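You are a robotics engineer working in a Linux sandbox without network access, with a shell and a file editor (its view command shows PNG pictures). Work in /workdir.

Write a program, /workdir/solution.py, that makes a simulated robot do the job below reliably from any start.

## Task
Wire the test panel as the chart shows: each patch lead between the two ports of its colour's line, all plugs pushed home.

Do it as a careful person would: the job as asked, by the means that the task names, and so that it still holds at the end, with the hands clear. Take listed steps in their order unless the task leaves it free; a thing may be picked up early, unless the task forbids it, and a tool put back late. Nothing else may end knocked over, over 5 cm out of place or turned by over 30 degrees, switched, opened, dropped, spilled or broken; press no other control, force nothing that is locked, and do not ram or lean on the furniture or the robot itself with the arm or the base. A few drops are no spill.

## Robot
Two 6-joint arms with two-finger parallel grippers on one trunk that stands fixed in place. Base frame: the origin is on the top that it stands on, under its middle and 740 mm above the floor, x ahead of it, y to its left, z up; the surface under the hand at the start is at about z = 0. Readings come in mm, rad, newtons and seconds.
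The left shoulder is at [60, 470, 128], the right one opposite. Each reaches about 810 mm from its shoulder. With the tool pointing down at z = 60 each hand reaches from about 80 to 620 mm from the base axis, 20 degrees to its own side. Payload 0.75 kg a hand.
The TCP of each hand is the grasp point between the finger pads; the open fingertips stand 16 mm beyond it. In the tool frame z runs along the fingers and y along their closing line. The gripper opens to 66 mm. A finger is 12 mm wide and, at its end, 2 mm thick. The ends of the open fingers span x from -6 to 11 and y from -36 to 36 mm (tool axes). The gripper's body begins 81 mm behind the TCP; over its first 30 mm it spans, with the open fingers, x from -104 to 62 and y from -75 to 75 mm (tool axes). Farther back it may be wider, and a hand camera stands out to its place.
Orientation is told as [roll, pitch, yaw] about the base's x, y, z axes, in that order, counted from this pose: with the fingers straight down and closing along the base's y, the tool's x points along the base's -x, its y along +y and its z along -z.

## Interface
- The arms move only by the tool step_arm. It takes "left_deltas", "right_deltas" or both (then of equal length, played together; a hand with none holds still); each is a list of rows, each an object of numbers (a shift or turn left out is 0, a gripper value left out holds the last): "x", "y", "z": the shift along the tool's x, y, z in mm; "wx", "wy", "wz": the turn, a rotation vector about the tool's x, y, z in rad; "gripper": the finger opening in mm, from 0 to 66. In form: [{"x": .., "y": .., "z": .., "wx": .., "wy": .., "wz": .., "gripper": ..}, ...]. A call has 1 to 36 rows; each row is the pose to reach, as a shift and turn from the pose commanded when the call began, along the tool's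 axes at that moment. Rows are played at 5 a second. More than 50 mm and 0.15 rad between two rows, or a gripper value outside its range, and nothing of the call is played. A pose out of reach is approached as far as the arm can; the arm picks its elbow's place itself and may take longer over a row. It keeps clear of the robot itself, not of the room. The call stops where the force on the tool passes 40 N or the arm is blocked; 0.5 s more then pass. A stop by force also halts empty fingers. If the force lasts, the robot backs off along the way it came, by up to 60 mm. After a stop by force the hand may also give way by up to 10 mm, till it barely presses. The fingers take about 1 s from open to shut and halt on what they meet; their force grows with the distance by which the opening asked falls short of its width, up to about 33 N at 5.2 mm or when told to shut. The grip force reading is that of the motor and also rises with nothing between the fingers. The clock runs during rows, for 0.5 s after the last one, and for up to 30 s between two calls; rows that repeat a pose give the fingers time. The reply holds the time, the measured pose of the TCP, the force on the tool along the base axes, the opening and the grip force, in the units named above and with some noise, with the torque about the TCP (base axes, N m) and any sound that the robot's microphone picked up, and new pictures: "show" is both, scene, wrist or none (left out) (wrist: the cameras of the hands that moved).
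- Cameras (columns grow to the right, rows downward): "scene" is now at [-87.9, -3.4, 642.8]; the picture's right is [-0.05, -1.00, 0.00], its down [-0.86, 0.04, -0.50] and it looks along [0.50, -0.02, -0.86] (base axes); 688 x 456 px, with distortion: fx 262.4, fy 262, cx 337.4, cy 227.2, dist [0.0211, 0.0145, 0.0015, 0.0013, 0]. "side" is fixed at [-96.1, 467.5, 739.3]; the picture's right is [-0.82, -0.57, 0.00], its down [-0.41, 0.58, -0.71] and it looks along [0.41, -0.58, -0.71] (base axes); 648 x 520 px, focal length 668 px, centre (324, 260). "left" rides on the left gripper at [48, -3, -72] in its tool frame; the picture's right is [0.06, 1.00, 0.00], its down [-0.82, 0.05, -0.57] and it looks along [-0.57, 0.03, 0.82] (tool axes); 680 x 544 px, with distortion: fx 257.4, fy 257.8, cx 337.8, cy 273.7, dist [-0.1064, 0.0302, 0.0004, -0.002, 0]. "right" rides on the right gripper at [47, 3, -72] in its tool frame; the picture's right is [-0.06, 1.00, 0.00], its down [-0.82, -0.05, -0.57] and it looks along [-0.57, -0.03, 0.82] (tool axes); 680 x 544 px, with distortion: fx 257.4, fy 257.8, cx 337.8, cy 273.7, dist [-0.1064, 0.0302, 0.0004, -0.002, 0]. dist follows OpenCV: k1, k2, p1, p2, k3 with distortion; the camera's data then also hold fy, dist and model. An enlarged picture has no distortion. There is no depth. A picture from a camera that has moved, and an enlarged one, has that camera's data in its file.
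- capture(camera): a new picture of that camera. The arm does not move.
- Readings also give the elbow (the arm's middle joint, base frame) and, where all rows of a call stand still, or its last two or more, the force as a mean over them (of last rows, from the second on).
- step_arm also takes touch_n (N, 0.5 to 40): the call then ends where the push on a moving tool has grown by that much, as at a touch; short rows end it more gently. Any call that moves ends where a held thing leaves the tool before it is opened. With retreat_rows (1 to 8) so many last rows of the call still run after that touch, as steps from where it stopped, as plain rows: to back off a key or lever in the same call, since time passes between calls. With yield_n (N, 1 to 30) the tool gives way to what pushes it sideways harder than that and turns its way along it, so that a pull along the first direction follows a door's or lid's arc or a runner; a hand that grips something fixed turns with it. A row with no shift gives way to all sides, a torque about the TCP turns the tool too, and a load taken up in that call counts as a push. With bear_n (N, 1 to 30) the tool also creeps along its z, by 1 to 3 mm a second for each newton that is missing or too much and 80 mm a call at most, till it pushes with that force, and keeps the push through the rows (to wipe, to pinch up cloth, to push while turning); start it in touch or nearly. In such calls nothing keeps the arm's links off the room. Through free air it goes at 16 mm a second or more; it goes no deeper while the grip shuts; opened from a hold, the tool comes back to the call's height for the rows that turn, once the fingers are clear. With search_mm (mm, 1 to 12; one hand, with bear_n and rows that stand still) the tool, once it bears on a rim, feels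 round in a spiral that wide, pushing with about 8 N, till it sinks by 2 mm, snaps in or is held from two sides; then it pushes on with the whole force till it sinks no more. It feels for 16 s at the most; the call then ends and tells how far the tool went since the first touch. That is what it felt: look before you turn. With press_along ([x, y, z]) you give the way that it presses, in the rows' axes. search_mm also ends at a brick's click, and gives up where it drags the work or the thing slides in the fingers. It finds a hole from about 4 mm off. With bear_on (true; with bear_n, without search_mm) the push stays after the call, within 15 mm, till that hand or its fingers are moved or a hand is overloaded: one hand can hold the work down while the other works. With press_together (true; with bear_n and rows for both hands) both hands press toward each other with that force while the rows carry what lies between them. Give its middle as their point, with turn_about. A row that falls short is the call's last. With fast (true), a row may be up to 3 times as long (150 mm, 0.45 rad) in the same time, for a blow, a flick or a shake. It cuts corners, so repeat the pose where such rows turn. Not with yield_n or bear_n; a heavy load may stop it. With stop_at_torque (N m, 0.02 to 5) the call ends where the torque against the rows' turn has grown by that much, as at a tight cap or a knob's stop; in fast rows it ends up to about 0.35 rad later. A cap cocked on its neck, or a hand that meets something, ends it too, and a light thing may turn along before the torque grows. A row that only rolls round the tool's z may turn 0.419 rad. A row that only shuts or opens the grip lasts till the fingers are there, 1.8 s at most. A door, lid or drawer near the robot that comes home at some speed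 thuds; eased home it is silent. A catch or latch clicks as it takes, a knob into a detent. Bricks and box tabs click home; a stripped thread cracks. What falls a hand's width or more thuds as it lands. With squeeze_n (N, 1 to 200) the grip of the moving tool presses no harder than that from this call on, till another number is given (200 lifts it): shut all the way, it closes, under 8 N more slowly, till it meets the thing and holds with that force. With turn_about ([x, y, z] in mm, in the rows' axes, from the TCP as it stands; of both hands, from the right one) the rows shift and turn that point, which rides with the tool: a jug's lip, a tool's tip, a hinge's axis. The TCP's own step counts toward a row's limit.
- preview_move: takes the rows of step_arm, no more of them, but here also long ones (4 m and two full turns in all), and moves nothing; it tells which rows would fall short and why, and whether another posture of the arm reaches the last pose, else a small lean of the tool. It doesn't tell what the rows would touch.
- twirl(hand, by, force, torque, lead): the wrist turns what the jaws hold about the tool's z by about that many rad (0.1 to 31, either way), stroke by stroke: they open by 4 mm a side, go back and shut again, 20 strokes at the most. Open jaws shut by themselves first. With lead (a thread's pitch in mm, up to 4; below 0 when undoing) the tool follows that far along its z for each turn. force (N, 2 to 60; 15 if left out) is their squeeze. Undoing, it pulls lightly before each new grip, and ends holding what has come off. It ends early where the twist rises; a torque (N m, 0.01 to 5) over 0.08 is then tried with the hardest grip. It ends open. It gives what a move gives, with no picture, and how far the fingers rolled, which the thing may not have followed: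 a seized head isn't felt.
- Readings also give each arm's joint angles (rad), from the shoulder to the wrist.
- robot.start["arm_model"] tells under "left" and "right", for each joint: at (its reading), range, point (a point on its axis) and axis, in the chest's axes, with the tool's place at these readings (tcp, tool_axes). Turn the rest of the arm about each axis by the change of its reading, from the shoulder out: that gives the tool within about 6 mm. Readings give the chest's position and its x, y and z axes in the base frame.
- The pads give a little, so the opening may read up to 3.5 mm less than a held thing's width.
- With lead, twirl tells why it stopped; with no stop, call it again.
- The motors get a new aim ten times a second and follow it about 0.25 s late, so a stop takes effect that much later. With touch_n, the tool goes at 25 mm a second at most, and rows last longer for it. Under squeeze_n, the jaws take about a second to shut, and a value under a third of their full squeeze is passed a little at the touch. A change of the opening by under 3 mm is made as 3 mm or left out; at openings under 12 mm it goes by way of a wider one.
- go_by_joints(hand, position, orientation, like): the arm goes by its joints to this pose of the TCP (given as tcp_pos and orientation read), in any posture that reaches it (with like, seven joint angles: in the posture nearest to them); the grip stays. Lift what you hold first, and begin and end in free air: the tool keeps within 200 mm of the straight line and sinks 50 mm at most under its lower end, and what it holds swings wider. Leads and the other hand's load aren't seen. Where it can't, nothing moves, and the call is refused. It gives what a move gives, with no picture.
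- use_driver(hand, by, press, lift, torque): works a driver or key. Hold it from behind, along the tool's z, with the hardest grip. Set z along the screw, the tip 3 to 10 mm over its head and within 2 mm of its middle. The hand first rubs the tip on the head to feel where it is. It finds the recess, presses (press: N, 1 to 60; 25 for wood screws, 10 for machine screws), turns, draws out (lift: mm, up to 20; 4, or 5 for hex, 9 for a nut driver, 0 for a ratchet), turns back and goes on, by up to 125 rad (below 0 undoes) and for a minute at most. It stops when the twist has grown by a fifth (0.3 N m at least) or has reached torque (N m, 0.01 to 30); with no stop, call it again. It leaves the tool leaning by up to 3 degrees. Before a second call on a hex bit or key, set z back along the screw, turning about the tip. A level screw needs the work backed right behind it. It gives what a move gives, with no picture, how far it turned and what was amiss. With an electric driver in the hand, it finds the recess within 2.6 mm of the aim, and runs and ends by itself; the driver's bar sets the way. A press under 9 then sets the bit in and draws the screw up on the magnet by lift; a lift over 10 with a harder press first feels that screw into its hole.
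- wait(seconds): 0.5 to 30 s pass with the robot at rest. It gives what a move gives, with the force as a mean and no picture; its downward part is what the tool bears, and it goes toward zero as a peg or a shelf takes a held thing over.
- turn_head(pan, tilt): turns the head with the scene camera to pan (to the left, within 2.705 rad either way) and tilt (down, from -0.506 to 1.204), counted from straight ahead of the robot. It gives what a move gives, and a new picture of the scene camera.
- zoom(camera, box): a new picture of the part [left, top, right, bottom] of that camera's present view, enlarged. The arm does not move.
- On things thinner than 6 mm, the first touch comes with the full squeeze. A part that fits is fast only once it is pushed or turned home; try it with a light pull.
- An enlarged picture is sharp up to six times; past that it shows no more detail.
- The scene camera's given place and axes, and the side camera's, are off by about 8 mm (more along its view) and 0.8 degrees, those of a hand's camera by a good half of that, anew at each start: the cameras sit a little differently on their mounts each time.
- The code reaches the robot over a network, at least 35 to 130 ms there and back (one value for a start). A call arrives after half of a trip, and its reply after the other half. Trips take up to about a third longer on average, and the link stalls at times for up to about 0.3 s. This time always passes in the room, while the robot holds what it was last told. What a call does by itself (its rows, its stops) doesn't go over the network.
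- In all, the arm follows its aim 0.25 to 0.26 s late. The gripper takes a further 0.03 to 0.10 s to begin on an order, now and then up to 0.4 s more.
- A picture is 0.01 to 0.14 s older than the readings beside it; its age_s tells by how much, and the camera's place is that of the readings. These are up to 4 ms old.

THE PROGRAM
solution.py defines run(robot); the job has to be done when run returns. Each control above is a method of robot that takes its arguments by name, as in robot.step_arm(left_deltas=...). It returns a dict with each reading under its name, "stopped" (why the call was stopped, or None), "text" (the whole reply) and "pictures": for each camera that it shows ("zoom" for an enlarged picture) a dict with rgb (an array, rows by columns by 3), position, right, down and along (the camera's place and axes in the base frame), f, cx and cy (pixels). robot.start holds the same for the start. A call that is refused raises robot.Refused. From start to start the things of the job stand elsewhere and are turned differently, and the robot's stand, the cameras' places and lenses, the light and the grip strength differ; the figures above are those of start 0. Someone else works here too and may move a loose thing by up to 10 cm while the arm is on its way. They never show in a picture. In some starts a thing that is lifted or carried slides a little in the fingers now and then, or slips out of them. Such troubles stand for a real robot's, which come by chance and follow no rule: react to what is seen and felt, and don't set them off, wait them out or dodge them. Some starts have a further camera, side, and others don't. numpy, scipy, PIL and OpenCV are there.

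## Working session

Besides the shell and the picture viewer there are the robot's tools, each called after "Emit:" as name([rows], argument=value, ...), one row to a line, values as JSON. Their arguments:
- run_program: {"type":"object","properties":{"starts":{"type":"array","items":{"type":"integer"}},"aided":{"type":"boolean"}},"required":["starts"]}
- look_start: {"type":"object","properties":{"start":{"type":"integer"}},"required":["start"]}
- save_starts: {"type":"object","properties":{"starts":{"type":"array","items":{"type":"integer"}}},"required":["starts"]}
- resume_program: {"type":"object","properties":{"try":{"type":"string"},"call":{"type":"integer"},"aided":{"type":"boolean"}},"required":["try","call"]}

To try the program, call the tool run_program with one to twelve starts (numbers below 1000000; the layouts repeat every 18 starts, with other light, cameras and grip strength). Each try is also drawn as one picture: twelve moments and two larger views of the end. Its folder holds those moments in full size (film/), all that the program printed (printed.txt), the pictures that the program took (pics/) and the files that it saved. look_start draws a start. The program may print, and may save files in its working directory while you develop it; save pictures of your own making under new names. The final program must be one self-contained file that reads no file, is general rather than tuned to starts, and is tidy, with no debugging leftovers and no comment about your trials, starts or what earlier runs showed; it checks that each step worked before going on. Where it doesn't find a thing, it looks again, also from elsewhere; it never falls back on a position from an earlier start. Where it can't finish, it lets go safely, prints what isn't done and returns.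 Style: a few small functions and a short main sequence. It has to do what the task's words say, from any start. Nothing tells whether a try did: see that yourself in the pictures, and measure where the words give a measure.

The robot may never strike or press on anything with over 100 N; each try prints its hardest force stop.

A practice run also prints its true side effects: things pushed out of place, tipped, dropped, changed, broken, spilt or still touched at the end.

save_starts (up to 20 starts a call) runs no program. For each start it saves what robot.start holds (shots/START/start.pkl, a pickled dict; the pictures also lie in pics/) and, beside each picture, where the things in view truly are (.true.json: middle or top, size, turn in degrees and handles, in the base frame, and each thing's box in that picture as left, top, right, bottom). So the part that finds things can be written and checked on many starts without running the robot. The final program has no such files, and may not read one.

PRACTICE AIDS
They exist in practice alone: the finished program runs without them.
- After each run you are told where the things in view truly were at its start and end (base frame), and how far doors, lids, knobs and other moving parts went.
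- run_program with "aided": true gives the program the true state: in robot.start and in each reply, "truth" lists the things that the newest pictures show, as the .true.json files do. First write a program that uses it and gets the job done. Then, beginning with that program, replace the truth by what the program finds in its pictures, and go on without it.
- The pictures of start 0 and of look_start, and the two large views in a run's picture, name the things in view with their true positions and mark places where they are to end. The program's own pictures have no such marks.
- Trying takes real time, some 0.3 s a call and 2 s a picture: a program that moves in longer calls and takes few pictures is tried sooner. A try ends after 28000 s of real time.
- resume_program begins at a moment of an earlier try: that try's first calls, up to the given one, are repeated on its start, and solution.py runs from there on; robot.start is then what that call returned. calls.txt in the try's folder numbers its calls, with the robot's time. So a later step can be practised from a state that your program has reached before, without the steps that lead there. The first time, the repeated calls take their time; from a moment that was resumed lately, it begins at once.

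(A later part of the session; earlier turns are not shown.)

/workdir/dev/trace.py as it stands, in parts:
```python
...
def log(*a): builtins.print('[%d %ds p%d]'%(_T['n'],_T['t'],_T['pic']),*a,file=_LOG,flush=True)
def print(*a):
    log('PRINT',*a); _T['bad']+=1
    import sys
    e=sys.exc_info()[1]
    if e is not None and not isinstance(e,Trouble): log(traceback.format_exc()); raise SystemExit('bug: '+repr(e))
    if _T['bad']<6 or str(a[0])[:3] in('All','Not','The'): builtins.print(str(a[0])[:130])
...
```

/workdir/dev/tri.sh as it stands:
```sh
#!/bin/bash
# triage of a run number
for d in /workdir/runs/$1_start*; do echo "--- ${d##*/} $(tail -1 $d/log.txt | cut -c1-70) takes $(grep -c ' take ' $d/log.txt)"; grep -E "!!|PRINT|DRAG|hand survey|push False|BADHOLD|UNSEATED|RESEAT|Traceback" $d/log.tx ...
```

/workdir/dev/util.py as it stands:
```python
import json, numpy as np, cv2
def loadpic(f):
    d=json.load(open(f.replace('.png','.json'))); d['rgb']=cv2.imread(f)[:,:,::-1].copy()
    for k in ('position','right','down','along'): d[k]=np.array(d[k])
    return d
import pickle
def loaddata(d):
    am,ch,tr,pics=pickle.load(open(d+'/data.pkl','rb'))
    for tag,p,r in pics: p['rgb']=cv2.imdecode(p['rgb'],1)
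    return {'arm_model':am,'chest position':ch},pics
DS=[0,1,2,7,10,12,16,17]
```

View /workdir/runs/023_start74/film.png

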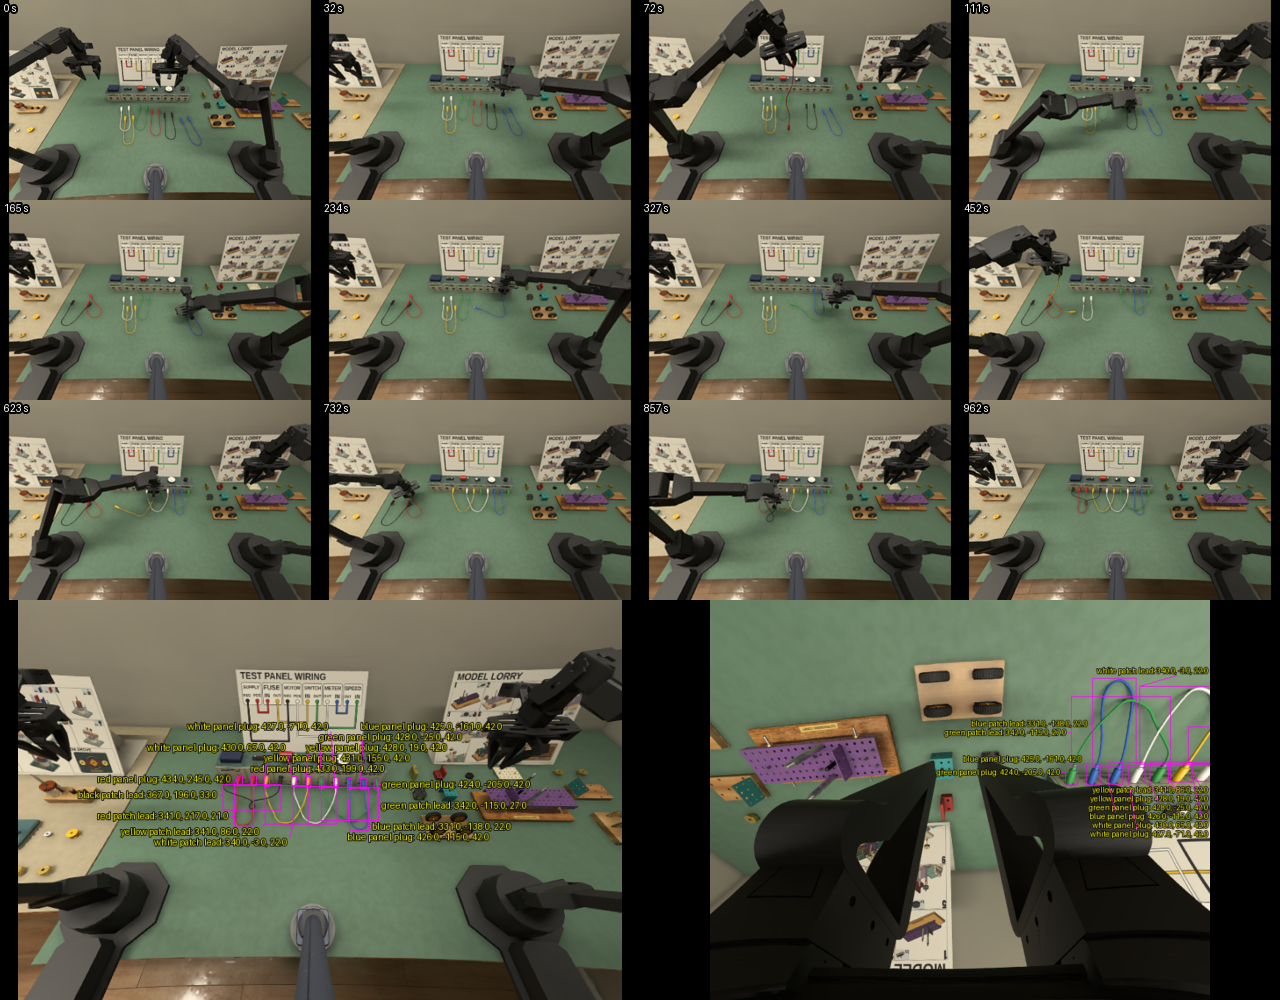

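Emit:
run_program(starts=[63,65,70,72,59,75,55,71])

```text
start 63: the program ran to its end; ended at 969 s after 830 calls; force stops 0; side effects: none; picture: runs/024_start63/film.png
truly, at the start (base frame, mm): red patch lead middle [196.0, -74.0, 3.0]; red panel plug middle [286.0, -29.0, 7.0], turned -78.0 degrees; red panel plug middle [296.0, -76.0, 7.0], turned -78.0 degrees; yellow patch lead middle [223.0, 192.0, 3.0]; yellow panel plug middle [297.0, 259.0, 7.0], turned -61.0 degrees; yellow panel plug middle [320.0, 217.0, 7.0], turned -61.0 degrees; green patch lead middle [249.0, 31.0, 3.0]; green panel plug middle [343.0, 62.0, 7.0], turned -86.0 degrees; green panel plug middle [347.0, 15.0, 7.0], turned -86.0 degrees; blue patch lead middle [242.0, -285.0, 3.0]; blue panel plug middle [330.0, -239.0, 7.0], turned -76.0 degrees; blue panel plug middle [342.0, -285.0, 7.0], turned -76.0 degrees; white patch lead middle [181.0, 118.0, 3.0]; white panel plug middle [275.0, 149.0, 7.0], turned -86.0 degrees; white panel plug middle [279.0, 101.0, 7.0], turned -86.0 degrees; black patch lead middle [252.0, -174.0, 3.0]
truly, at the end (base frame, mm): red patch lead middle [291.0, 177.0, 20.0]; red panel plug middle [383.0, 198.0, 42.0], turned -90.0 degrees; red panel plug middle [384.0, 152.0, 42.0], turned -89.0 degrees; yellow patch lead middle [295.0, 39.0, 22.0]; yellow panel plug middle [384.0, 108.0, 42.0], turned -90.0 degrees; yellow panel plug middle [385.0, -27.0, 42.0], turned -90.0 degrees; green patch lead middle [302.0, -164.0, 27.0]; green panel plug middle [385.0, -72.0, 42.0], turned -89.0 degrees; green panel plug middle [386.0, -251.0, 42.0], turned -90.0 degrees; blue patch lead middle [292.0, -187.0, 22.0]; blue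 panel plug middle [386.0, -161.0, 42.0], turned -90.0 degrees; blue panel plug middle [386.0, -208.0, 42.0], turned -90.0 degrees; white patch lead middle [296.0, -52.0, 22.0]; white panel plug middle [384.0, 18.0, 42.0], turned -89.0 degrees; white panel plug middle [385.0, -117.0, 42.0], turned -90.0 degrees; black patch lead middle [300.0, 151.0, 26.0]
All twelve plugs are home.

start 65: the program ran to its end; ended at 962 s after 808 calls; force stops 0; side effects: none; picture: runs/024_start65/film.png
truly, at the start (base frame, mm): red patch lead middle [277.0, -96.0, 3.0]; red panel plug middle [355.0, -31.0, 7.0], turned -64.0 degrees; red panel plug middle [374.0, -76.0, 7.0], turned -64.0 degrees; yellow patch lead middle [239.0, 245.0, 3.0]; yellow panel plug middle [338.0, 243.0, 7.0], turned -105.0 degrees; yellow panel plug middle [326.0, 197.0, 7.0], turned -105.0 degrees; green patch lead middle [249.0, 30.0, 3.0]; green panel plug middle [341.0, 67.0, 7.0], turned -81.0 degrees; green panel plug middle [348.0, 20.0, 7.0], turned -81.0 degrees; blue patch lead middle [230.0, -232.0, 3.0]; blue panel plug middle [329.0, -239.0, 7.0], turned -108.0 degrees; blue panel plug middle [315.0, -284.0, 7.0], turned -108.0 degrees; white patch lead middle [260.0, 139.0, 3.0]; white panel plug middle [357.0, 158.0, 7.0], turned -93.0 degrees; white panel plug middle [355.0, 111.0, 7.0], turned -93.0 degrees; black patch lead middle [227.0, -150.0, 4.0]
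truly, at the end (base frame, mm): red patch lead middle [339.0, 165.0, 20.0]; red panel plug middle [431.0, 189.0, 42.0], turned -90.0 degrees; red panel plug middle [431.0, 143.0, 42.0], turned -90.0 degrees; yellow patch lead middle [341.0, 29.0, 22.0]; yellow panel plug middle [431.0, 99.0, 42.0], turned -90.0 degrees; yellow panel plug middle [430.0, -37.0, 42.0], turned -91.0 degrees; green patch lead middle [346.0, -173.0, 27.0]; green panel plug middle [430.0, -81.0, 42.0], turned -90.0 degrees; green panel plug middle [430.0, -261.0, 42.0], turned -90.0 degrees; blue patch lead middle [336.0, -196.0, 22.0]; blue panel plug middle [430.0, -171.0, 42.0], turned -90.0 degrees; blue panel plug middle [430.0, -217.0, 42.0], turned -90.0 degrees; white patch lead middle [341.0, -61.0, 22.0]; white panel plug middle [430.0, 9.0, 42.0], turned -90.0 degrees; white panel plug middle [430.0, -127.0, 42.0], turned -90.0 degrees; black patch lead middle [348.0, 142.0, 26.0]
wire: the right hand shut on 0.0 mm, which is not a plug's body
All twelve plugs are home.

start 70: the program ran to its end; ended at 889 s after 756 calls; force stops 0; side effects: none; picture: runs/024_start70/film.png
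truly, at the start (base frame, mm): red patch lead middle [201.0, -11.0, 3.0]; red panel plug middle [299.0, 8.0, 7.0], turned -93.0 degrees; red panel plug middle [297.0, -40.0, 7.0], turned -93.0 degrees; yellow patch lead middle [196.0, 294.0, 3.0]; yellow panel plug middle [295.0, 295.0, 7.0], turned -103.0 degrees; yellow panel plug middle [284.0, 249.0, 7.0], turned -103.0 degrees; green patch lead middle [246.0, 68.0, 3.0]; green panel plug middle [339.0, 100.0, 7.0], turned -85.0 degrees; green panel plug middle [344.0, 52.0, 7.0], turned -85.0 degrees; blue patch lead middle [231.0, -216.0, 3.0]; blue panel plug middle [330.0, -215.0, 7.0], turned -104.0 degrees; blue panel plug middle [319.0, -262.0, 7.0], turned -104.0 degrees; white patch lead middle [202.0, 198.0, 3.0]; white panel plug middle [301.0, 190.0, 7.0], turned -109.0 degrees; white panel plug middle [286.0, 144.0, 7.0], turned -109.0 degrees; black patch lead middle [221.0, -143.0, 3.0]
truly, at the end (base frame, mm): red patch lead middle [288.0, 225.0, 20.0]; red panel plug middle [381.0, 247.0, 42.0], turned -90.0 degrees; red panel plug middle [380.0, 201.0, 42.0], turned -90.0 degrees; yellow patch lead middle [291.0, 88.0, 22.0]; yellow panel plug middle [380.0, 157.0, 42.0], turned -90.0 degrees; yellow panel plug middle [380.0, 22.0, 42.0], turned -90.0 degrees; green patch lead middle [297.0, -114.0, 27.0]; green panel plug middle [380.0, -23.0, 42.0], turned -90.0 degrees; green panel plug middle [380.0, -202.0, 42.0], turned -90.0 degrees; blue patch lead middle [286.0, -138.0, 22.0]; blue panel plug middle [380.0, -113.0, 42.0], turned -90.0 degrees; blue panel plug middle [380.0, -159.0, 42.0], turned -90.0 degrees; white patch lead middle [292.0, -2.0, 22.0]; white panel plug middle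 [380.0, 67.0, 42.0], turned -90.0 degrees; white panel plug middle [380.0, -68.0, 42.0], turned -90.0 degrees; black patch lead middle [298.0, 201.0, 25.0]
All twelve plugs are home.

start 72: the program ran to its end; ended at 969 s after 791 calls; force stops 0; side effects: none; picture: runs/024_start72/film.png
truly, at the start (base frame, mm): red patch lead middle [216.0, -22.0, 4.0]; red panel plug middle [316.0, -25.0, 6.0], turned -101.0 degrees; red panel plug middle [301.0, -69.0, 7.0], turned -106.0 degrees; yellow patch lead middle [141.0, 160.0, 3.0]; yellow panel plug middle [237.0, 188.0, 7.0], turned -88.0 degrees; yellow panel plug middle [239.0, 139.0, 7.0], turned -89.0 degrees; green patch lead middle [218.0, 36.0, 4.0]; green panel plug middle [313.0, 68.0, 6.0], turned -82.0 degrees; green panel plug middle [315.0, 24.0, 7.0], turned -86.0 degrees; blue patch lead middle [314.0, -284.0, 3.0]; blue panel plug middle [413.0, -282.0, 7.0], turned -103.0 degrees; blue panel plug middle [403.0, -329.0, 7.0], turned -103.0 degrees; white patch lead middle [231.0, 120.0, 3.0]; white panel plug middle [326.0, 150.0, 7.0], turned -87.0 degrees; white panel plug middle [329.0, 102.0, 7.0], turned -86.0 degrees; black patch lead middle [224.0, -145.0, 3.0]
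truly, at the end (base frame, mm): red patch lead middle [280.0, 197.0, 20.0]; red panel plug middle [372.0, 226.0, 42.0], turned -89.0 degrees; red panel plug middle [372.0, 180.0, 42.0], turned -89.0 degrees; yellow patch lead middle [286.0, 65.0, 21.0]; yellow panel plug middle [373.0, 136.0, 42.0], turned -89.0 degrees; yellow panel plug middle [376.0, 0.0, 42.0], turned -89.0 degrees; green patch lead middle [295.0, -138.0, 27.0]; green panel plug middle [377.0, -44.0, 42.0], turned -89.0 degrees; green panel plug middle [381.0, -224.0, 42.0], turned -89.0 degrees; blue patch lead middle [292.0, -167.0, 23.0]; blue panel plug middle [380.0, -180.0, 42.0], turned -89.0 degrees; blue panel plug middle [379.0, -134.0, 42.0], turned -89.0 degrees; white patch lead middle [288.0, -26.0, 22.0]; white panel plug middle [375.0, 46.0, 42.0], turned -89.0 degrees; white panel plug middle [378.0, -90.0, 42.0], turned -89.0 degrees; black patch lead middle [290.0, 178.0, 26.0]
All twelve plugs are home.

start 59: the program ran to its end; ended at 913 s after 781 calls; force stops 0; side effects: none; picture: runs/024_start59/film.png
truly, at the start (base frame, mm): red patch lead middle [272.0, -17.0, 3.0]; red panel plug middle [362.0, 25.0, 7.0], turned -79.0 degrees; red panel plug middle [371.0, -22.0, 7.0], turned -79.0 degrees; yellow patch lead middle [299.0, 331.0, 3.0]; yellow panel plug middle [399.0, 328.0, 7.0], turned -105.0 degrees; yellow panel plug middle [386.0, 282.0, 7.0], turned -105.0 degrees; green patch lead middle [288.0, 82.0, 3.0]; green panel plug middle [378.0, 123.0, 7.0], turned -79.0 degrees; green panel plug middle [387.0, 76.0, 7.0], turned -79.0 degrees; blue patch lead middle [284.0, -246.0, 3.0]; blue panel plug middle [364.0,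 -186.0, 7.0], turned -67.0 degrees; blue panel plug middle [382.0, -231.0, 7.0], turned -67.0 degrees; white patch lead middle [192.0, 147.0, 3.0]; white panel plug middle [291.0, 141.0, 7.0], turned -107.0 degrees; white panel plug middle [277.0, 95.0, 7.0], turned -107.0 degrees; black patch lead middle [201.0, -43.0, 4.0]
truly, at the end (base frame, mm): red patch lead middle [337.0, 191.0, 21.0]; red panel plug middle [430.0, 219.0, 42.0], turned -91.0 degrees; red panel plug middle [429.0, 173.0, 42.0], turned -91.0 degrees; yellow patch lead middle [337.0, 61.0, 22.0]; yellow panel plug middle [428.0, 128.0, 42.0], turned -91.0 degrees; yellow panel plug middle [425.0, -7.0, 42.0], turned -91.0 degrees; green patch lead middle [339.0, -141.0, 27.0]; green panel plug middle [424.0, -51.0, 42.0], turned -91.0 degrees; green panel plug middle [420.0, -231.0, 42.0], turned -91.0 degrees; blue patch lead middle [328.0, -165.0, 22.0]; blue panel plug middle [422.0, -141.0, 42.0], turned -91.0 degrees; blue panel plug middle [421.0, -187.0, 42.0], turned -91.0 degrees; white patch lead middle [336.0, -29.0, 21.0]; white panel plug middle [426.0, 39.0, 42.0], turned -91.0 degrees; white panel plug middle [423.0, -97.0, 42.0], turned -91.0 degrees; black patch lead middle [346.0, 173.0, 26.0]
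All twelve plugs are home.

start 75: the program ran to its end; ended at 865 s after 744 calls; force stops 0; side effects: none; picture: runs/024_start75/film.png
truly, at the start (base frame, mm): red patch lead middle [223.0, 27.0, 4.0]; red panel plug middle [322.0, 12.0, 7.0], turned -113.0 degrees; red panel plug middle [303.0, -32.0, 7.0], turned -113.0 degrees; yellow patch lead middle [233.0, 307.0, 3.0]; yellow panel plug middle [329.0, 331.0, 7.0], turned -90.0 degrees; yellow panel plug middle [329.0, 283.0, 7.0], turned -90.0 degrees; green patch lead middle [217.0, 66.0, 3.0]; green panel plug middle [308.0, 104.0, 7.0], turned -81.0 degrees; green panel plug middle [316.0, 57.0, 7.0], turned -82.0 degrees; blue patch lead middle [211.0, -167.0, 3.0]; blue panel plug middle [310.0, -158.0, 7.0], turned -99.0 degrees; blue panel plug middle [303.0, -205.0, 7.0], turned -99.0 degrees; white patch lead middle [201.0, 204.0, 3.0]; white panel plug middle [299.0, 193.0, 7.0], turned -110.0 degrees; white panel plug middle [283.0, 148.0, 7.0], turned -110.0 degrees; black patch lead middle [230.0, -103.0, 3.0]
truly, at the end (base frame, mm): red patch lead middle [281.0, 219.0, 19.0]; red panel plug middle [373.0, 243.0, 42.0], turned -89.0 degrees; red panel plug middle [374.0, 197.0, 42.0], turned -89.0 degrees; yellow patch lead middle [286.0, 83.0, 22.0]; yellow panel plug middle [375.0, 153.0, 42.0], turned -89.0 degrees; yellow panel plug middle [376.0, 17.0, 42.0], turned -89.0 degrees; green patch lead middle [296.0, -113.0, 38.0]; green panel plug middle [377.0, -27.0, 42.0], turned -89.0 degrees; green panel plug middle [379.0, -207.0, 42.0], turned 90.0 degrees; blue patch lead middle [284.0, -144.0, 23.0]; blue panel plug middle [378.0, -117.0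, 42.0], turned -89.0 degrees; blue panel plug middle [379.0, -163.0, 42.0], turned -89.0 degrees; white patch lead middle [287.0, -9.0, 25.0]; white panel plug middle [376.0, 63.0, 42.0], turned -89.0 degrees; white panel plug middle [377.0, -73.0, 42.0], turned -89.0 degrees; black patch lead middle [291.0, 195.0, 25.0]
All twelve plugs are home.

start 55: the program ran to its end; ended at 916 s after 794 calls; force stops 0; side effects: none; picture: runs/024_start55/film.png
truly, at the start (base frame, mm): red patch lead middle [300.0, -46.0, 3.0]; red panel plug middle [397.0, -24.0, 7.0], turned -91.0 degrees; red panel plug middle [396.0, -72.0, 7.0], turned -91.0 degrees; yellow patch lead middle [216.0, 211.0, 3.0]; yellow panel plug middle [314.0, 227.0, 7.0], turned -94.0 degrees; yellow panel plug middle [310.0, 179.0, 7.0], turned -94.0 degrees; green patch lead middle [267.0, 19.0, 3.0]; green panel plug middle [359.0, 56.0, 7.0], turned -82.0 degrees; green panel plug middle [366.0, 8.0, 7.0], turned -82.0 degrees; blue patch lead middle [218.0, -245.0, 3.0]; blue panel plug middle [309.0, -205.0, 7.0], turned -80.0 degrees; blue panel plug middle [317.0, -252.0, 7.0], turned -80.0 degrees; white patch lead middle [272.0, 122.0, 3.0]; white panel plug middle [369.0, 141.0, 7.0], turned -93.0 degrees; white panel plug middle [367.0, 93.0, 7.0], turned -93.0 degrees; black patch lead middle [222.0, -70.0, 4.0]
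truly, at the end (base frame, mm): red patch lead middle [340.0, 160.0, 21.0]; red panel plug middle [432.0, 190.0, 42.0], turned -90.0 degrees; red panel plug middle [433.0, 144.0, 42.0], turned -90.0 degrees; yellow patch lead middle [344.0, 29.0, 22.0]; yellow panel plug middle [433.0, 100.0, 42.0], turned -90.0 degrees; yellow panel plug middle [434.0, -36.0, 42.0], turned -90.0 degrees; green patch lead middle [351.0, -173.0, 26.0]; green panel plug middle [434.0, -80.0, 42.0], turned -89.0 degrees; green panel plug middle [435.0, -260.0, 42.0], turned -90.0 degrees; blue patch lead middle [341.0, -195.0, 22.0]; blue panel plug middle [434.0, -170.0, 42.0], turned -90.0 degrees; blue panel plug middle [435.0, -216.0, 42.0], turned -90.0 degrees; white patch lead middle [345.0, -60.0, 22.0]; white panel plug middle [433.0, 10.0, 42.0], turned -90.0 degrees; white panel plug middle [434.0, -126.0, 42.0], turned -90.0 degrees; black patch lead middle [350.0, 143.0, 26.0]
All twelve plugs are home.

start 71: the program ran to its end; ended at 928 s after 770 calls; force stops 0; side effects: none; picture: runs/024_start71/film.png
truly, at the start (base frame, mm): red patch lead middle [211.0, -52.0, 3.0]; red panel plug middle [310.0, -42.0, 7.0], turned -99.0 degrees; red panel plug middle [303.0, -89.0, 7.0], turned -99.0 degrees; yellow patch lead middle [166.0, 233.0, 3.0]; yellow panel plug middle [264.0, 251.0, 7.0], turned -93.0 degrees; yellow panel plug middle [261.0, 203.0, 7.0], turned -93.0 degrees; green patch lead middle [246.0, 33.0, 3.0]; green panel plug middle [343.0, 52.0, 7.0], turned -93.0 degrees; green panel plug middle [341.0, 4.0, 7.0], turned -93.0 degrees; blue patch lead middle [365.0, -346.0, 3.0]; blue panel plug middle [440.0,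 -288.0, 7.0], turned -58.0 degrees; blue panel plug middle [465.0, -328.0, 7.0], turned -58.0 degrees; white patch lead middle [233.0, 112.0, 3.0]; white panel plug middle [319.0, 162.0, 7.0], turned -73.0 degrees; white panel plug middle [332.0, 116.0, 7.0], turned -73.0 degrees; black patch lead middle [202.0, -188.0, 3.0]
truly, at the end (base frame, mm): red patch lead middle [292.0, 206.0, 20.0]; red panel plug middle [385.0, 230.0, 42.0], turned -91.0 degrees; red panel plug middle [384.0, 184.0, 42.0], turned -91.0 degrees; yellow patch lead middle [292.0, 73.0, 22.0]; yellow panel plug middle [383.0, 140.0, 42.0], turned -91.0 degrees; yellow panel plug middle [380.0, 4.0, 42.0], turned -92.0 degrees; green patch lead middle [293.0, -129.0, 27.0]; green panel plug middle [379.0, -40.0, 42.0], turned -91.0 degrees; green panel plug middle [374.0, -220.0, 42.0], turned -92.0 degrees; blue patch lead middle [283.0, -140.0, 22.0]; blue panel plug middle [376.0, -130.0, 42.0], turned -92.0 degrees; blue panel plug middle [375.0, -176.0, 42.0], turned -91.0 degrees; white patch lead middle [290.0, -18.0, 22.0]; white panel plug middle [381.0, 50.0, 42.0], turned -91.0 degrees; white panel plug middle [377.0, -86.0, 42.0], turned -92.0 degrees; black patch lead middle [301.0, 186.0, 26.0]
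All twelve plugs are home.
```

```bash
cd /workdir; dev/tri.sh 024; cat dev/fin.py; python dev/fin.py 024; grep -E "==|take|lay|seen|push" runs/024_start75/log.txt | cut -c1-150 | head -30
```

```text
--- 024_start55 [794 914s p282] END real 703 cpu 51 MB 363 takes 16
[646 759s p228]    push False 0:0.5 0:-0.7 0:-1.9 0:-3.3 0:-4.0 3:-6.3 3:-7.1 3:-7.4 6:-9.7 6:-9.9 9:-9.9 12:-10.0 15:-10.3 18:-10.8 21:-11.3 -2:-11.3
    final seated 12 max gap 0.8 min score 0.43
--- 024_start59 [781 910s p275] END real 691 cpu 51 MB 366 takes 16
    final seated 12 max gap 0.8 min score 0.43
--- 024_start63 [830 967s p293] END real 680 cpu 54 MB 368 takes 19
    final seated 12 max gap 1.2 min score 0.44
--- 024_start65 [808 959s p289] END real 717 cpu 53 MB 374 takes 18
[381 484s p138] PRINT wire: the right hand shut on 0.0 mm, which is not a plug's body
    final seated 12 max gap 0.8 min score 0.43
--- 024_start70 [756 886s p273] END real 673 cpu 50 MB 372 takes 16
    final seated 12 max gap 0.8 min score 0.47
--- 024_start71 [770 925s p273] END real 886 cpu 52 MB 362 takes 16
    final seated 12 max gap 1.0 min score 0.46
--- 024_start72 [791 966s p282] END real 712 cpu 51 MB 369 takes 17
    final seated 12 max gap 0.6 min score 0.45
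--- 024_start75 [744 863s p267] END real 662 cpu 51 MB 366 takes 15
    final seated 12 max gap 0.9 min score 0.45
import sys; sys.path.insert(0,'dev'); from lib import *
ims=[]
for d in sorted(glob.glob('runs/%s_start*'%sys.argv[1])):
    try: V,e=surveys(d)[-1]
    except Exception: continue
    x,y=e['middle'][:2]; im=plan_img(V,xr=(x-190,x+90),yr=(y-300,y+340),s=1.1); cv2.putText(im,d[5:],(40,14),0,.5,(255,255,255)); ims.append(im[:305,:700])
mont('view/a.png',ims,2)
[51 44s p37] == ASIDE red 287.74514023660805 427.0
[51 44s p37]   seen red(333,14,-23|0.97) red(314,-30,-23|0.97)
[51 44s p37]   take left red(333,14,-23|0.97) [20.  0.  0.] -2.0
[69 81s p40]   lay left red(355,427,0|0.00)
[79 93s p44] == ASIDE red 287.74514023660805 427.0
[79 93s p44]   seen red(354,428,-5|0.94) red(307,367,-12|0.97)
[79 93s p44] == ASIDE black 287.74381009611676 532.0
[79 93s p44]   seen black(337,-76,1|0.99) black(338,-124,1|0.98)
[79 93s p44]   take left black(337,-76,1|0.99) [20.  0.  0.] -2.0
[97 132s p47]   lay left black(355,532,0|0.00)
[107 143s p51] == ASIDE black 287.74381009611676 532.0
[107 143s p51]   seen black(356,533,-8|0.90) black(307,503,8|0.97)
[107 143s p51] == WIRE blue [10, 9]
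[107 143s p51]   seen blue(321,-157,-9|0.98) blue(314,-205,-9|0.99)
[107 143s p51]   take right blue(321,-157,-9|0.98) [20.  0.  0.] -2.0
[118 161s p53]   lay right blue(271,-6,58|0.00)
[128 177s p57] == WIRE blue [10, 9]
[128 177s p57]   seen blue(272,-10,57|0.98) blue(315,-202,-22|0.98)
[128 177s p57]   take right blue(315,-202,-22|0.98) [20.  0.  0.] -2.0
[173 227s p68]    push True 0:0.7 0:-0.5 0:-1.9 0:-2.6 0:-2.9 3:-4.5 3:-5.3 3:-6.1 3:-7.1 3:-7.5 6:-8.7 6:-9.0 9:-9.8 9:-10.0 12:-10.4 15:-14.3* 15:-1
[181 233s p73] == WIRE blue [9]
[181 233s p73]   seen blue(273,-12,66|0.97)
[181 233s p73]   take right blue(273,-12,66|0.97) [20.  0.  0.] -2.0
[223 283s p84]    push True 0:0.5 0:-1.1 0:-2.6 0:-3.1 3:-4.4 3:-4.7 6:-7.5 6:-8.6 6:-8.9 9:-9.8 9:-10.0 12:-10.5 15:-14.7* 15:-14.6 -2:-14.6 [  0.1  
[231 290s p89] == WIRE blue []
[231 290s p89] == WIRE green [11, 7]
[231 290s p89]   seen green(316,110,44|0.97) green(330,80,5|0.97)
[231 290s p89]   take right green(330,80,5|0.97) [20.  0.  0.] -2.0
[273 341s p100]    push True 0:0.5 0:-2.1 0:-3.7 0:-4.3 3:-5.4 3:-7.4 3:-8.5 3:-9.0 6:-9.5 9:-10.1 12:-11.1 12:-14.1* 12:-15.0 12:-15.0 -2:-15.0 [ -0.
[281 348s p105] == WIRE green [7]
```

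View /workdir/view/a.png

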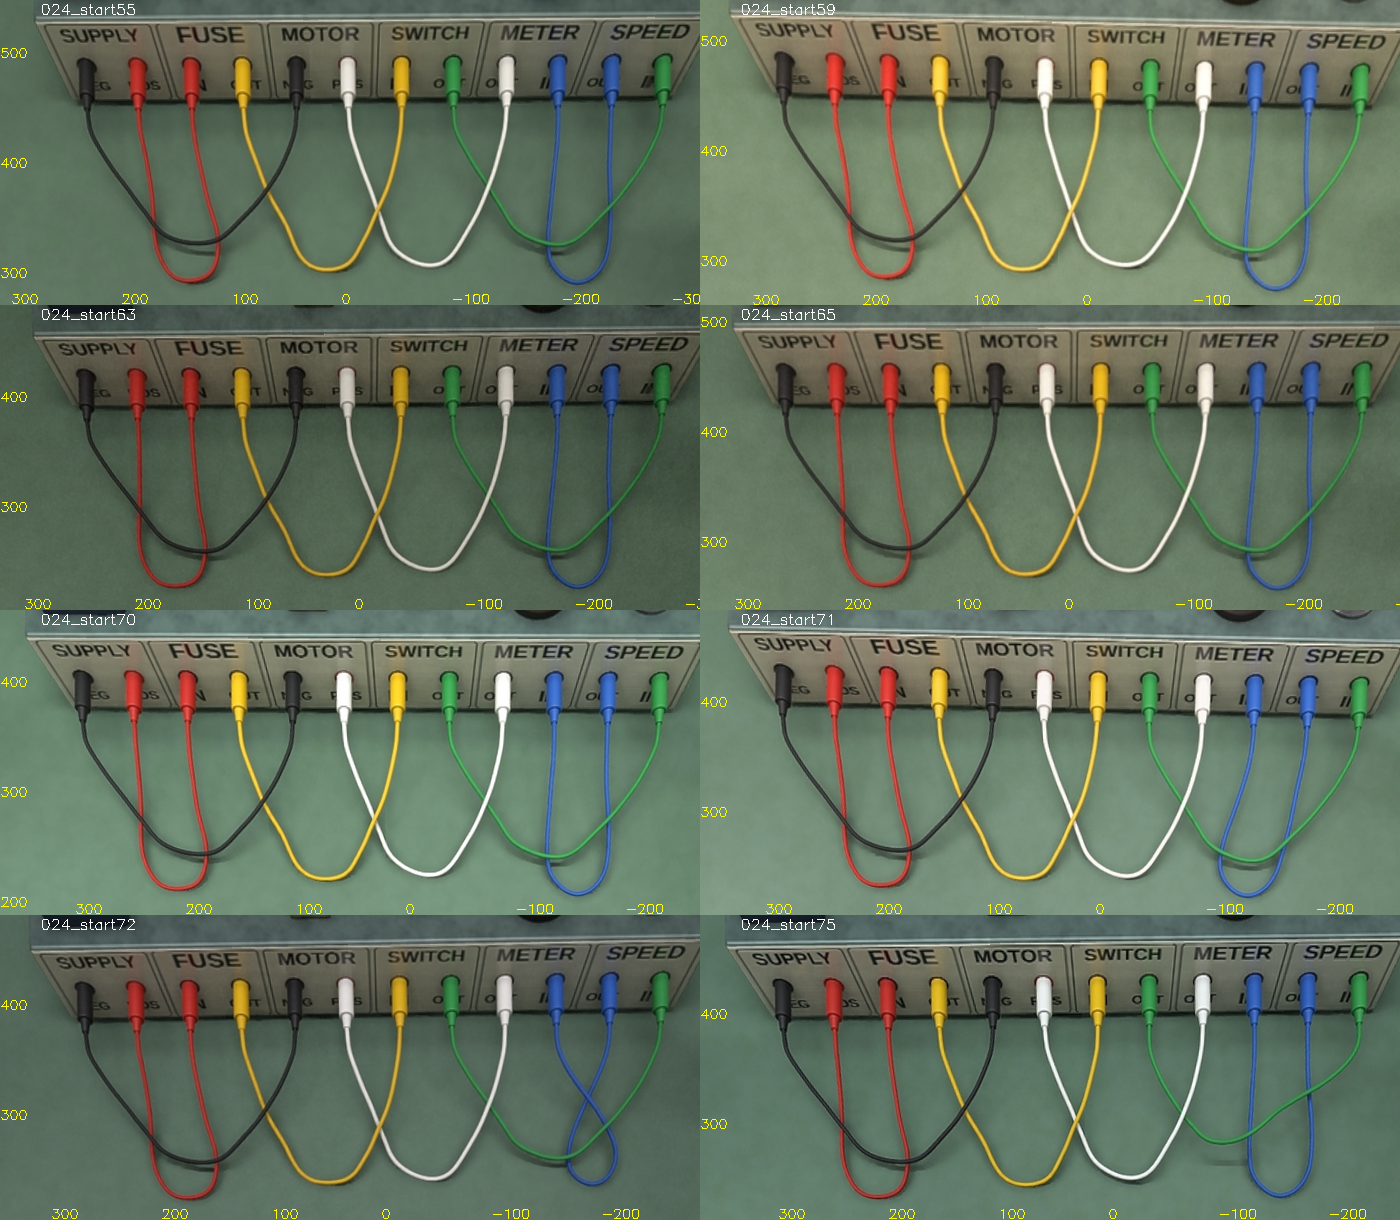

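```bash
cd /workdir; python - <<'EOF'
import re,glob,numpy as np
for d in sorted(glob.glob('runs/02[134]_start*')):
    L=open(d+'/log.txt').read().split('\n'); first=False; out=[]
    for l in L:
        if ' take ' in l: first=True
        m=re.search(r'tip moved \[(.*)\]',l)
        if m:
            v=np.array(m.group(1).split(),float)
            if (not first and np.linalg.norm(v)>1.8) or (first and np.linalg.norm(v)>4): out.append(('F' if first else 'L')+l.split(']')[0].split()[0]+str(v))
            first=False
        m=re.search(r'moved ([\d.]+)$',l)
        if m and float(m.group(1))>4: out.append('S'+m.group(1))
    print(d[5:],*out)
EOF
sed -n '/^\[33[0-9]/,/^\[43[0-9]/p' runs/024_start65/log.txt | cut -c1-160 | grep -vE "follow|seated"
```

```text
021_start54 L[529[-2.3  0.   0.3] L[730[ 1.7  0.1 -1.9] L[735[-1.7 -0.1  1.9]
021_start56
021_start57
021_start58 L[635[-1.4 -0.1  1.5]
021_start60
021_start61 L[763[ 1.8 -0.1 -2.1]
021_start64
021_start67 L[619[-1.5  0.1  1. ]
023_start62
023_start74 L[431[ 1.7  0.5 -1. ] F[583[ 2.5  0.2 -3.2] L[589[-2.6  0.   2.7] L[696[-1.5  0.   1.3] L[745[-2.2  0.   0.4]
024_start55 L[516[ 1.2  0.  -1.6] L[626[-1.9  0.   1.1] L[650[ 2.3 -0.1 -0. ]
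024_start59 L[741[-1.3 -0.1  1.4]
024_start63 L[689[ 1.4  0.1 -1.5]
024_start65 L[563[-1.5  0.   1.4]
024_start70 L[718[-1.7  0.2  1.2]
024_start71
024_start72
024_start75 L[496[-1.4  0.   1.5] L[601[-1.7  0.   1.8]
```

```bash
cd /workdir; cat dev/lib.py dev/sv.py
```

```text
import glob,sys
import time
sys.path.insert(0,'/workdir'); sys.path.insert(0,'/workdir/dev')
for _f in sorted(glob.glob('/workdir/src/*.py')): exec(compile(open(_f).read(),_f,'exec'))
from util import *; from mont import mont
np.set_printoptions(precision=2,suppress=True,linewidth=200)
def kept(d):
    out=[]
    for tag,dd,ex in pickle.load(open(d+'/kept.pkl','rb')):
        if 'rgb' in dd:
            v=View.__new__(View); v.__dict__.update(dd); v.rgb=cv2.imdecode(dd['rgb'],1)
        elif tag=='panel': v=Panel(dd['middle'],dd['yaw']); v.face=dd['face']
        else: v=dd
        out.append((tag,v,ex))
    return out
def bgr(v,g=1.0): return np.uint8(255*(v.rgb[:,:,::-1]/255.)**g).copy()
class FakeHead:
    def __init__(s,views): s.v=list(views)
    def look(s,p): return s.v.pop(0)
PAL={'red':(0,0,255),'yellow':(0,220,255),'green':(0,200,0),'blue':(255,80,0),'white':(255,255,255),'black':(200,0,200),'mat':(50,50,50)}
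def _old_draw(S):
    im=np.uint8(np.clip(sum(S.plans[c][...,None]*PAL[c] for c in PAL),0,255))
    r,l=(np.nan_to_num(v.sample(v.rgb,S.grid)) for v in S.views[:2]); ph=np.uint8(255*(np.where(S.grid[...,1:2]<0,r,l)[:,:,::-1]/255)**.8)
    im,ph=im[::-1,::-1].copy(),ph[::-1,::-1].copy(); H,W=im.shape[:2]
    for c in COLOURS:
        for p in S.plugs[c]:
            a,b=[(int(W-1-(q[1]-S.origin[1])),int(H-1-(q[0]-S.origin[0]))) for q in p.at(np.array([0,32.]))]
            cv2.line(ph,a,b,(255,0,255),1); cv2.putText(ph,f'{p.score:.2f}',(a[0]-14,a[1]+22),0,.4,PAL[c])
    return np.hstack([ph,im])
class FakeRobot:
    def __init__(s,n=0): s.start=pickle.load(open(f'/workdir/shots/{n}/start.pkl','rb'))
def plan_img(views,xr=(100,520),yr=(-440,620),s=1.0):
    import warnings; warnings.simplefilter('ignore')
    g=table_grid(xr,yr,RADIUS,1/s)
    im=np.nanmax([v.sample(v.rgb,g) for v in views],0); im=np.uint8(np.nan_to_num(im))[::-1,::-1,::-1].copy()
    for y in range(-400,700,100): cv2.putText(im,str(y),(int((yr[1]-y)*s)-10,im.shape[0]-5),0,.45,(0,255,255))
    for x in range(100,600,100): cv2.putText(im,str(x),(0,int((xr[1]-x)*s)+4),0,.45,(0,255,255))
    return im
def surveys(d):
    K=[(v,e) for t,v,e in kept(d) if t=='survey']
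    return [([v for v,e in K[i:i+3]],K[i][1]) for i in range(0,len(K),3)]
def job_at(d,n,start=0):
    d=glob.glob('runs/'+d.replace('_','_start'))[0]
    P=[v for t,v,e in kept(d) if t=='panel'][0]; V,e=next((V,e) for V,e in surveys(d) if e['n']>=n)
    P.place(e['middle'],e['yaw']); P.plugged=e['plugged']
    R=FakeRobot(start); H=[Hand(R,s) for s in ('left','right')]
    for h in H: h.panel=P
    J=Job.__new__(Job); J.hands,J.panel,J.tried=H,P,[]; J.chart='black red red yellow black white yellow green white blue blue green'.split()
    J.survey=head_survey(FakeHead(V),P); J.lookalikes=[]; J.colour=None
    return J
import sys; sys.path.insert(0,'dev'); from lib import *
# sv.py ylo yhi dir:n,n,... (call numbers; nearest survey at or after)
yr=tuple(map(float,sys.argv[1:3])); ims=[]
for a in sys.argv[3:]:
    d,ns=a.split(':'); d=glob.glob('runs/'+d.replace('_','_start'))[0]; S=surveys(d)
    for n in ns.split(','):
        V,e=next(((V,e) for V,e in S if e['n']>=int(n)),S[-1]); im=plan_img(V,yr=yr); cv2.putText(im,'%s n=%d'%(d[5:],e['n']),(40,14),0,.5,(255,255,255)); ims.append(im)
mont('view/a.png',ims,max(1,int(1500//ims[0].shape[1])))
```

```bash
cd /workdir; awk -F'[][ ]' '$2>=290 && $2<=440' runs/024_start65/log.txt | cut -c1-160 | grep -vE "follow|seated|held|locate"; python dev/sv.py -300 400 024_65:300,350,370,390; ls runs/024_start65/pics | sed -n '130,142p'
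```

```text
[290 370s p106]    push True 0:0.4 0:-2.4 0:-3.9 0:-4.7 0:-5.0 3:-6.9 3:-8.1 3:-8.8 3:-9.1 6:-10.0 6:-10.2 9:-10.7 12:-11.0 15:-14.8* 15:-15.2 -2:-15.1 [ -0.1  
[298 376s p111] == WIRE green [7]
[298 376s p111]   seen green(289,-36,83|0.96)
[298 376s p111]   take right green(289,-36,83|0.96) [20.  0.  0.] -2.0
[300 383s p112]    sight green(289,-36,84|0.89) moved 0.6
[302 385s p113]    sight green(289,-35,83|0.88) moved 0.3
[305 389s p113]    down right z 2.2 [-1.3 -3.4  4.1]
[306 391s p113]    eased z 2.3 [ 0.5  0.9 -3.6]
[309 395s p113]    width 11.8 [-0.3  0.  13.7]
[313 402s p115]   line up 7 0 (0, 0)
[325 410s p122]    tip [ 0.5 -0.   2.8]
[340 428s p122]    push True 0:0.2 0:-2.2 0:-2.2 3:-4.3 3:-5.1 3:-5.5 6:-8.2 6:-9.3 6:-9.6 9:-9.8 12:-10.7 12:-10.9 15:-15.0* 15:-15.2 -2:-15.1 [ -0.2  -0.7 -15
[349 435s p128] == WIRE green []
[349 435s p128] == WIRE white [8, 5]
[349 435s p128]   seen white(338,173,-3|0.98) white(336,125,-3|0.98)
[349 435s p128]   take left white(336,125,-3|0.98) [20.  0.  0.] -2.0
[351 442s p129]    sight white(336,125,-3|0.97) moved 0.4
[353 444s p130]    sight white(336,125,-3|0.96) moved 0.0
[356 449s p130]    down left z 1.4 [-3.4  4.9  2. ]
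[357 450s p130]    eased z 1.9 [-0.7  1.6 -1.8]
[360 454s p130]    width 11.5 [-0.9 -0.  13.4]
[360 454s p130]   lay left white(320,75,0|0.00)
[372 468s p136] == WIRE white [8, 5]
[372 468s p136]   seen white(338,171,8|0.99) white(321,74,-7|0.98)
[372 468s p136]   take right white(321,74,-7|0.98) [20.  0.  0.] -2.0
[374 474s p137]    sight white(321,73,-6|0.99) moved 0.4
[376 476s p138]    sight white(321,73,-6|0.94) moved 0.4
[379 481s p138]    down right z 1.9 [-5.3 -9.4  1.6]
[380 482s p138]    eased z 11.3 [-2.6 -7.  -1.9]
[381 484s p138] PRINT wire: the right hand shut on 0.0 mm, which is not a plug's body
[390 491s p144] == WIRE white [8, 5]
[390 491s p144]   seen white(338,171,9|0.98) white(322,80,-10|0.98)
[390 491s p144]   take right white(322,80,-10|0.98) [20.  0.  0.] -2.0
[392 497s p145]    sight white(323,79,-9|0.98) moved 0.6
[394 499s p146]    sight white(323,79,-9|0.98) moved 0.2
[397 504s p146]    down right z 1.9 [-0.8  2.2  7.2]
[398 505s p146]    eased z 1.9 [2.8 6.5 0.4]
[401 509s p146]    width 11.5 [-1.4 -0.  13.6]
[405 515s p148]   line up 8 0 (0, 0)
[417 523s p155]    tip [-0.2  0.3  1.7]
[433 542s p155]    push True 0:0.4 0:-0.7 0:-1.2 3:-2.1 3:-3.5 3:-4.0 6:-4.4 9:-4.9 12:-7.9 12:-9.0 12:-9.4 15:-10.1 15:-13.4* 15:-14.1 15:-14.2 -2:-14.1 [ -0.4
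174_zoom.png
175_zoom.json
175_zoom.png
176_zoom.json
176_zoom.png
178_right.json
178_right.png
180_right.json
180_right.png
189_zoom.json
189_zoom.png
191_right.json
191_right.png
```

View /workdir/view/a.png

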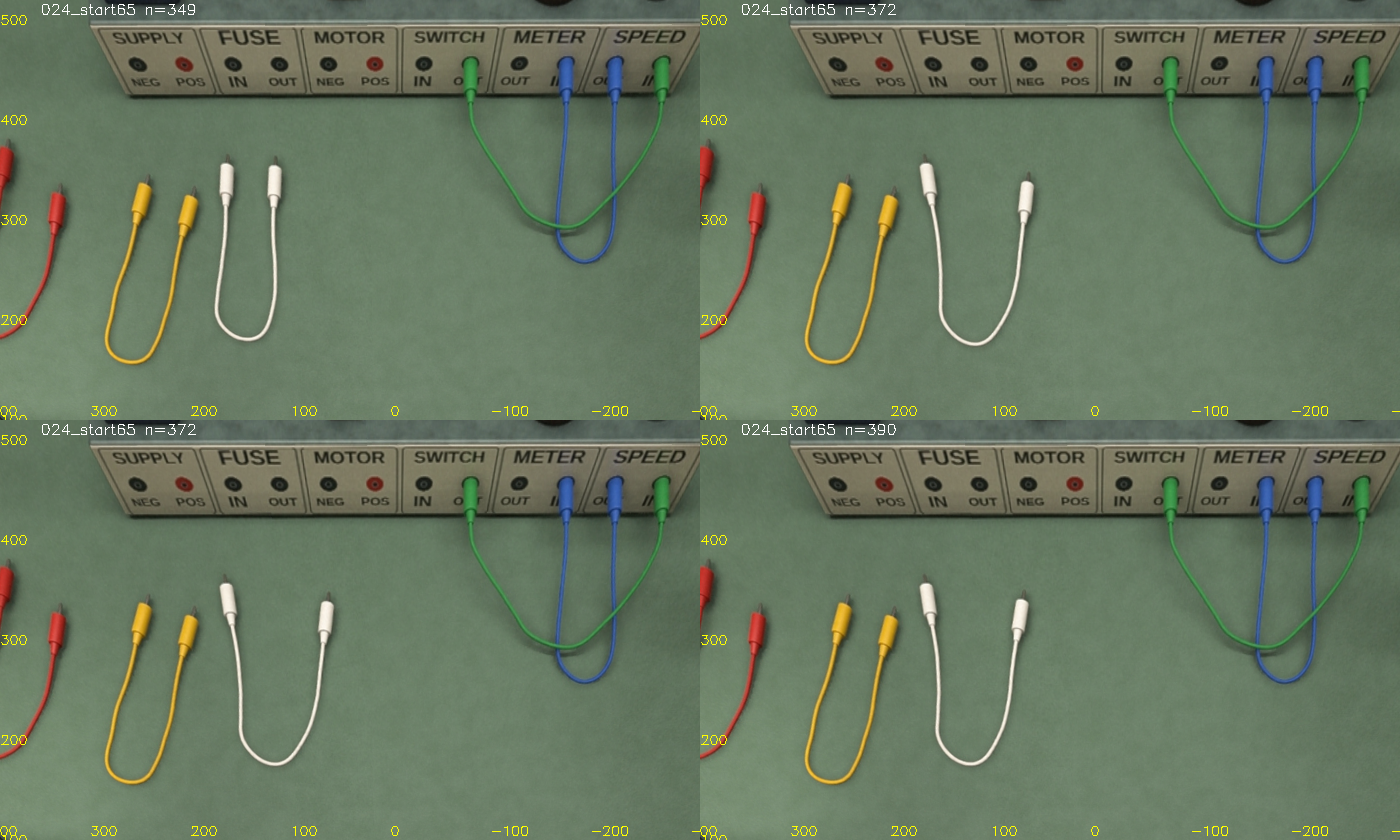

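```bash
cd /workdir; sed -n '374,384p' runs/024_start65/calls.txt | cut -c1-400; python - <<'EOF'
import re,glob,numpy as np
R=[]
for d in sorted(glob.glob('runs/02[34]_start*')):
    s=open(d+'/log.txt').read()
    for m in re.finditer(r'down (\w+) z (\S+) \[(.*)\]\n.*eased z (\S+) \[(.*)\]',s):
        R.append((m[1]=='left',float(m[2]),float(m[3].split()[2]),float(m[4]),float(m[5].split()[2])))
R=np.array(R); d=R[:,3]-R[:,1]
print(len(R),np.percentile(d,[0,5,25,50,75,95,100]).round(1)); print(R[np.argsort(-d)[:10]]); print(np.percentile(R[:,1],[0,5,50,95,100]),np.percentile(R[:,2],[0,5,50,95,100]),np.percentile(R[:,4],[0,5,50,95,100]))
EOF
```

```text
374 474.7 s capture
375 476.9 s step_arm
376 476.9 s capture
377 478.5 s step_arm
378 479.8 s step_arm
379 481.6 s step_arm
380 482.8 s step_arm
381 484.1 s step_arm
382 485.7 s step_arm
383 487.5 s step_arm
384 491.9 s step_arm
166 [-0.3 -0.1  0.1  0.4  0.7  2.1  9.4]
[[ 0.   1.9  1.6 11.3 -1.9]
 [ 0.   1.8  2.9  7.5 -2. ]
 [ 0.   2.2  9.9  6.2 -2.2]
 [ 1.   1.7  6.9  4.5 -0.7]
 [ 1.   3.9  1.9  6.4 -2.6]
 [ 0.   1.6  1.   4.1 -2.3]
 [ 0.   1.7  1.1  4.   0.2]
 [ 1.   2.3 14.1  4.4 -2.6]
 [ 0.   1.9 11.7  4.  -3.1]
 [ 0.   2.4 14.2  4.4 -1.9]]
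[0.9   1.3   1.7   2.375 3.9  ] [ 0.1    1.45  11.35  21.225 33.2  ] [-4.7   -3.7   -2.5   -1.125  1.1  ]
```

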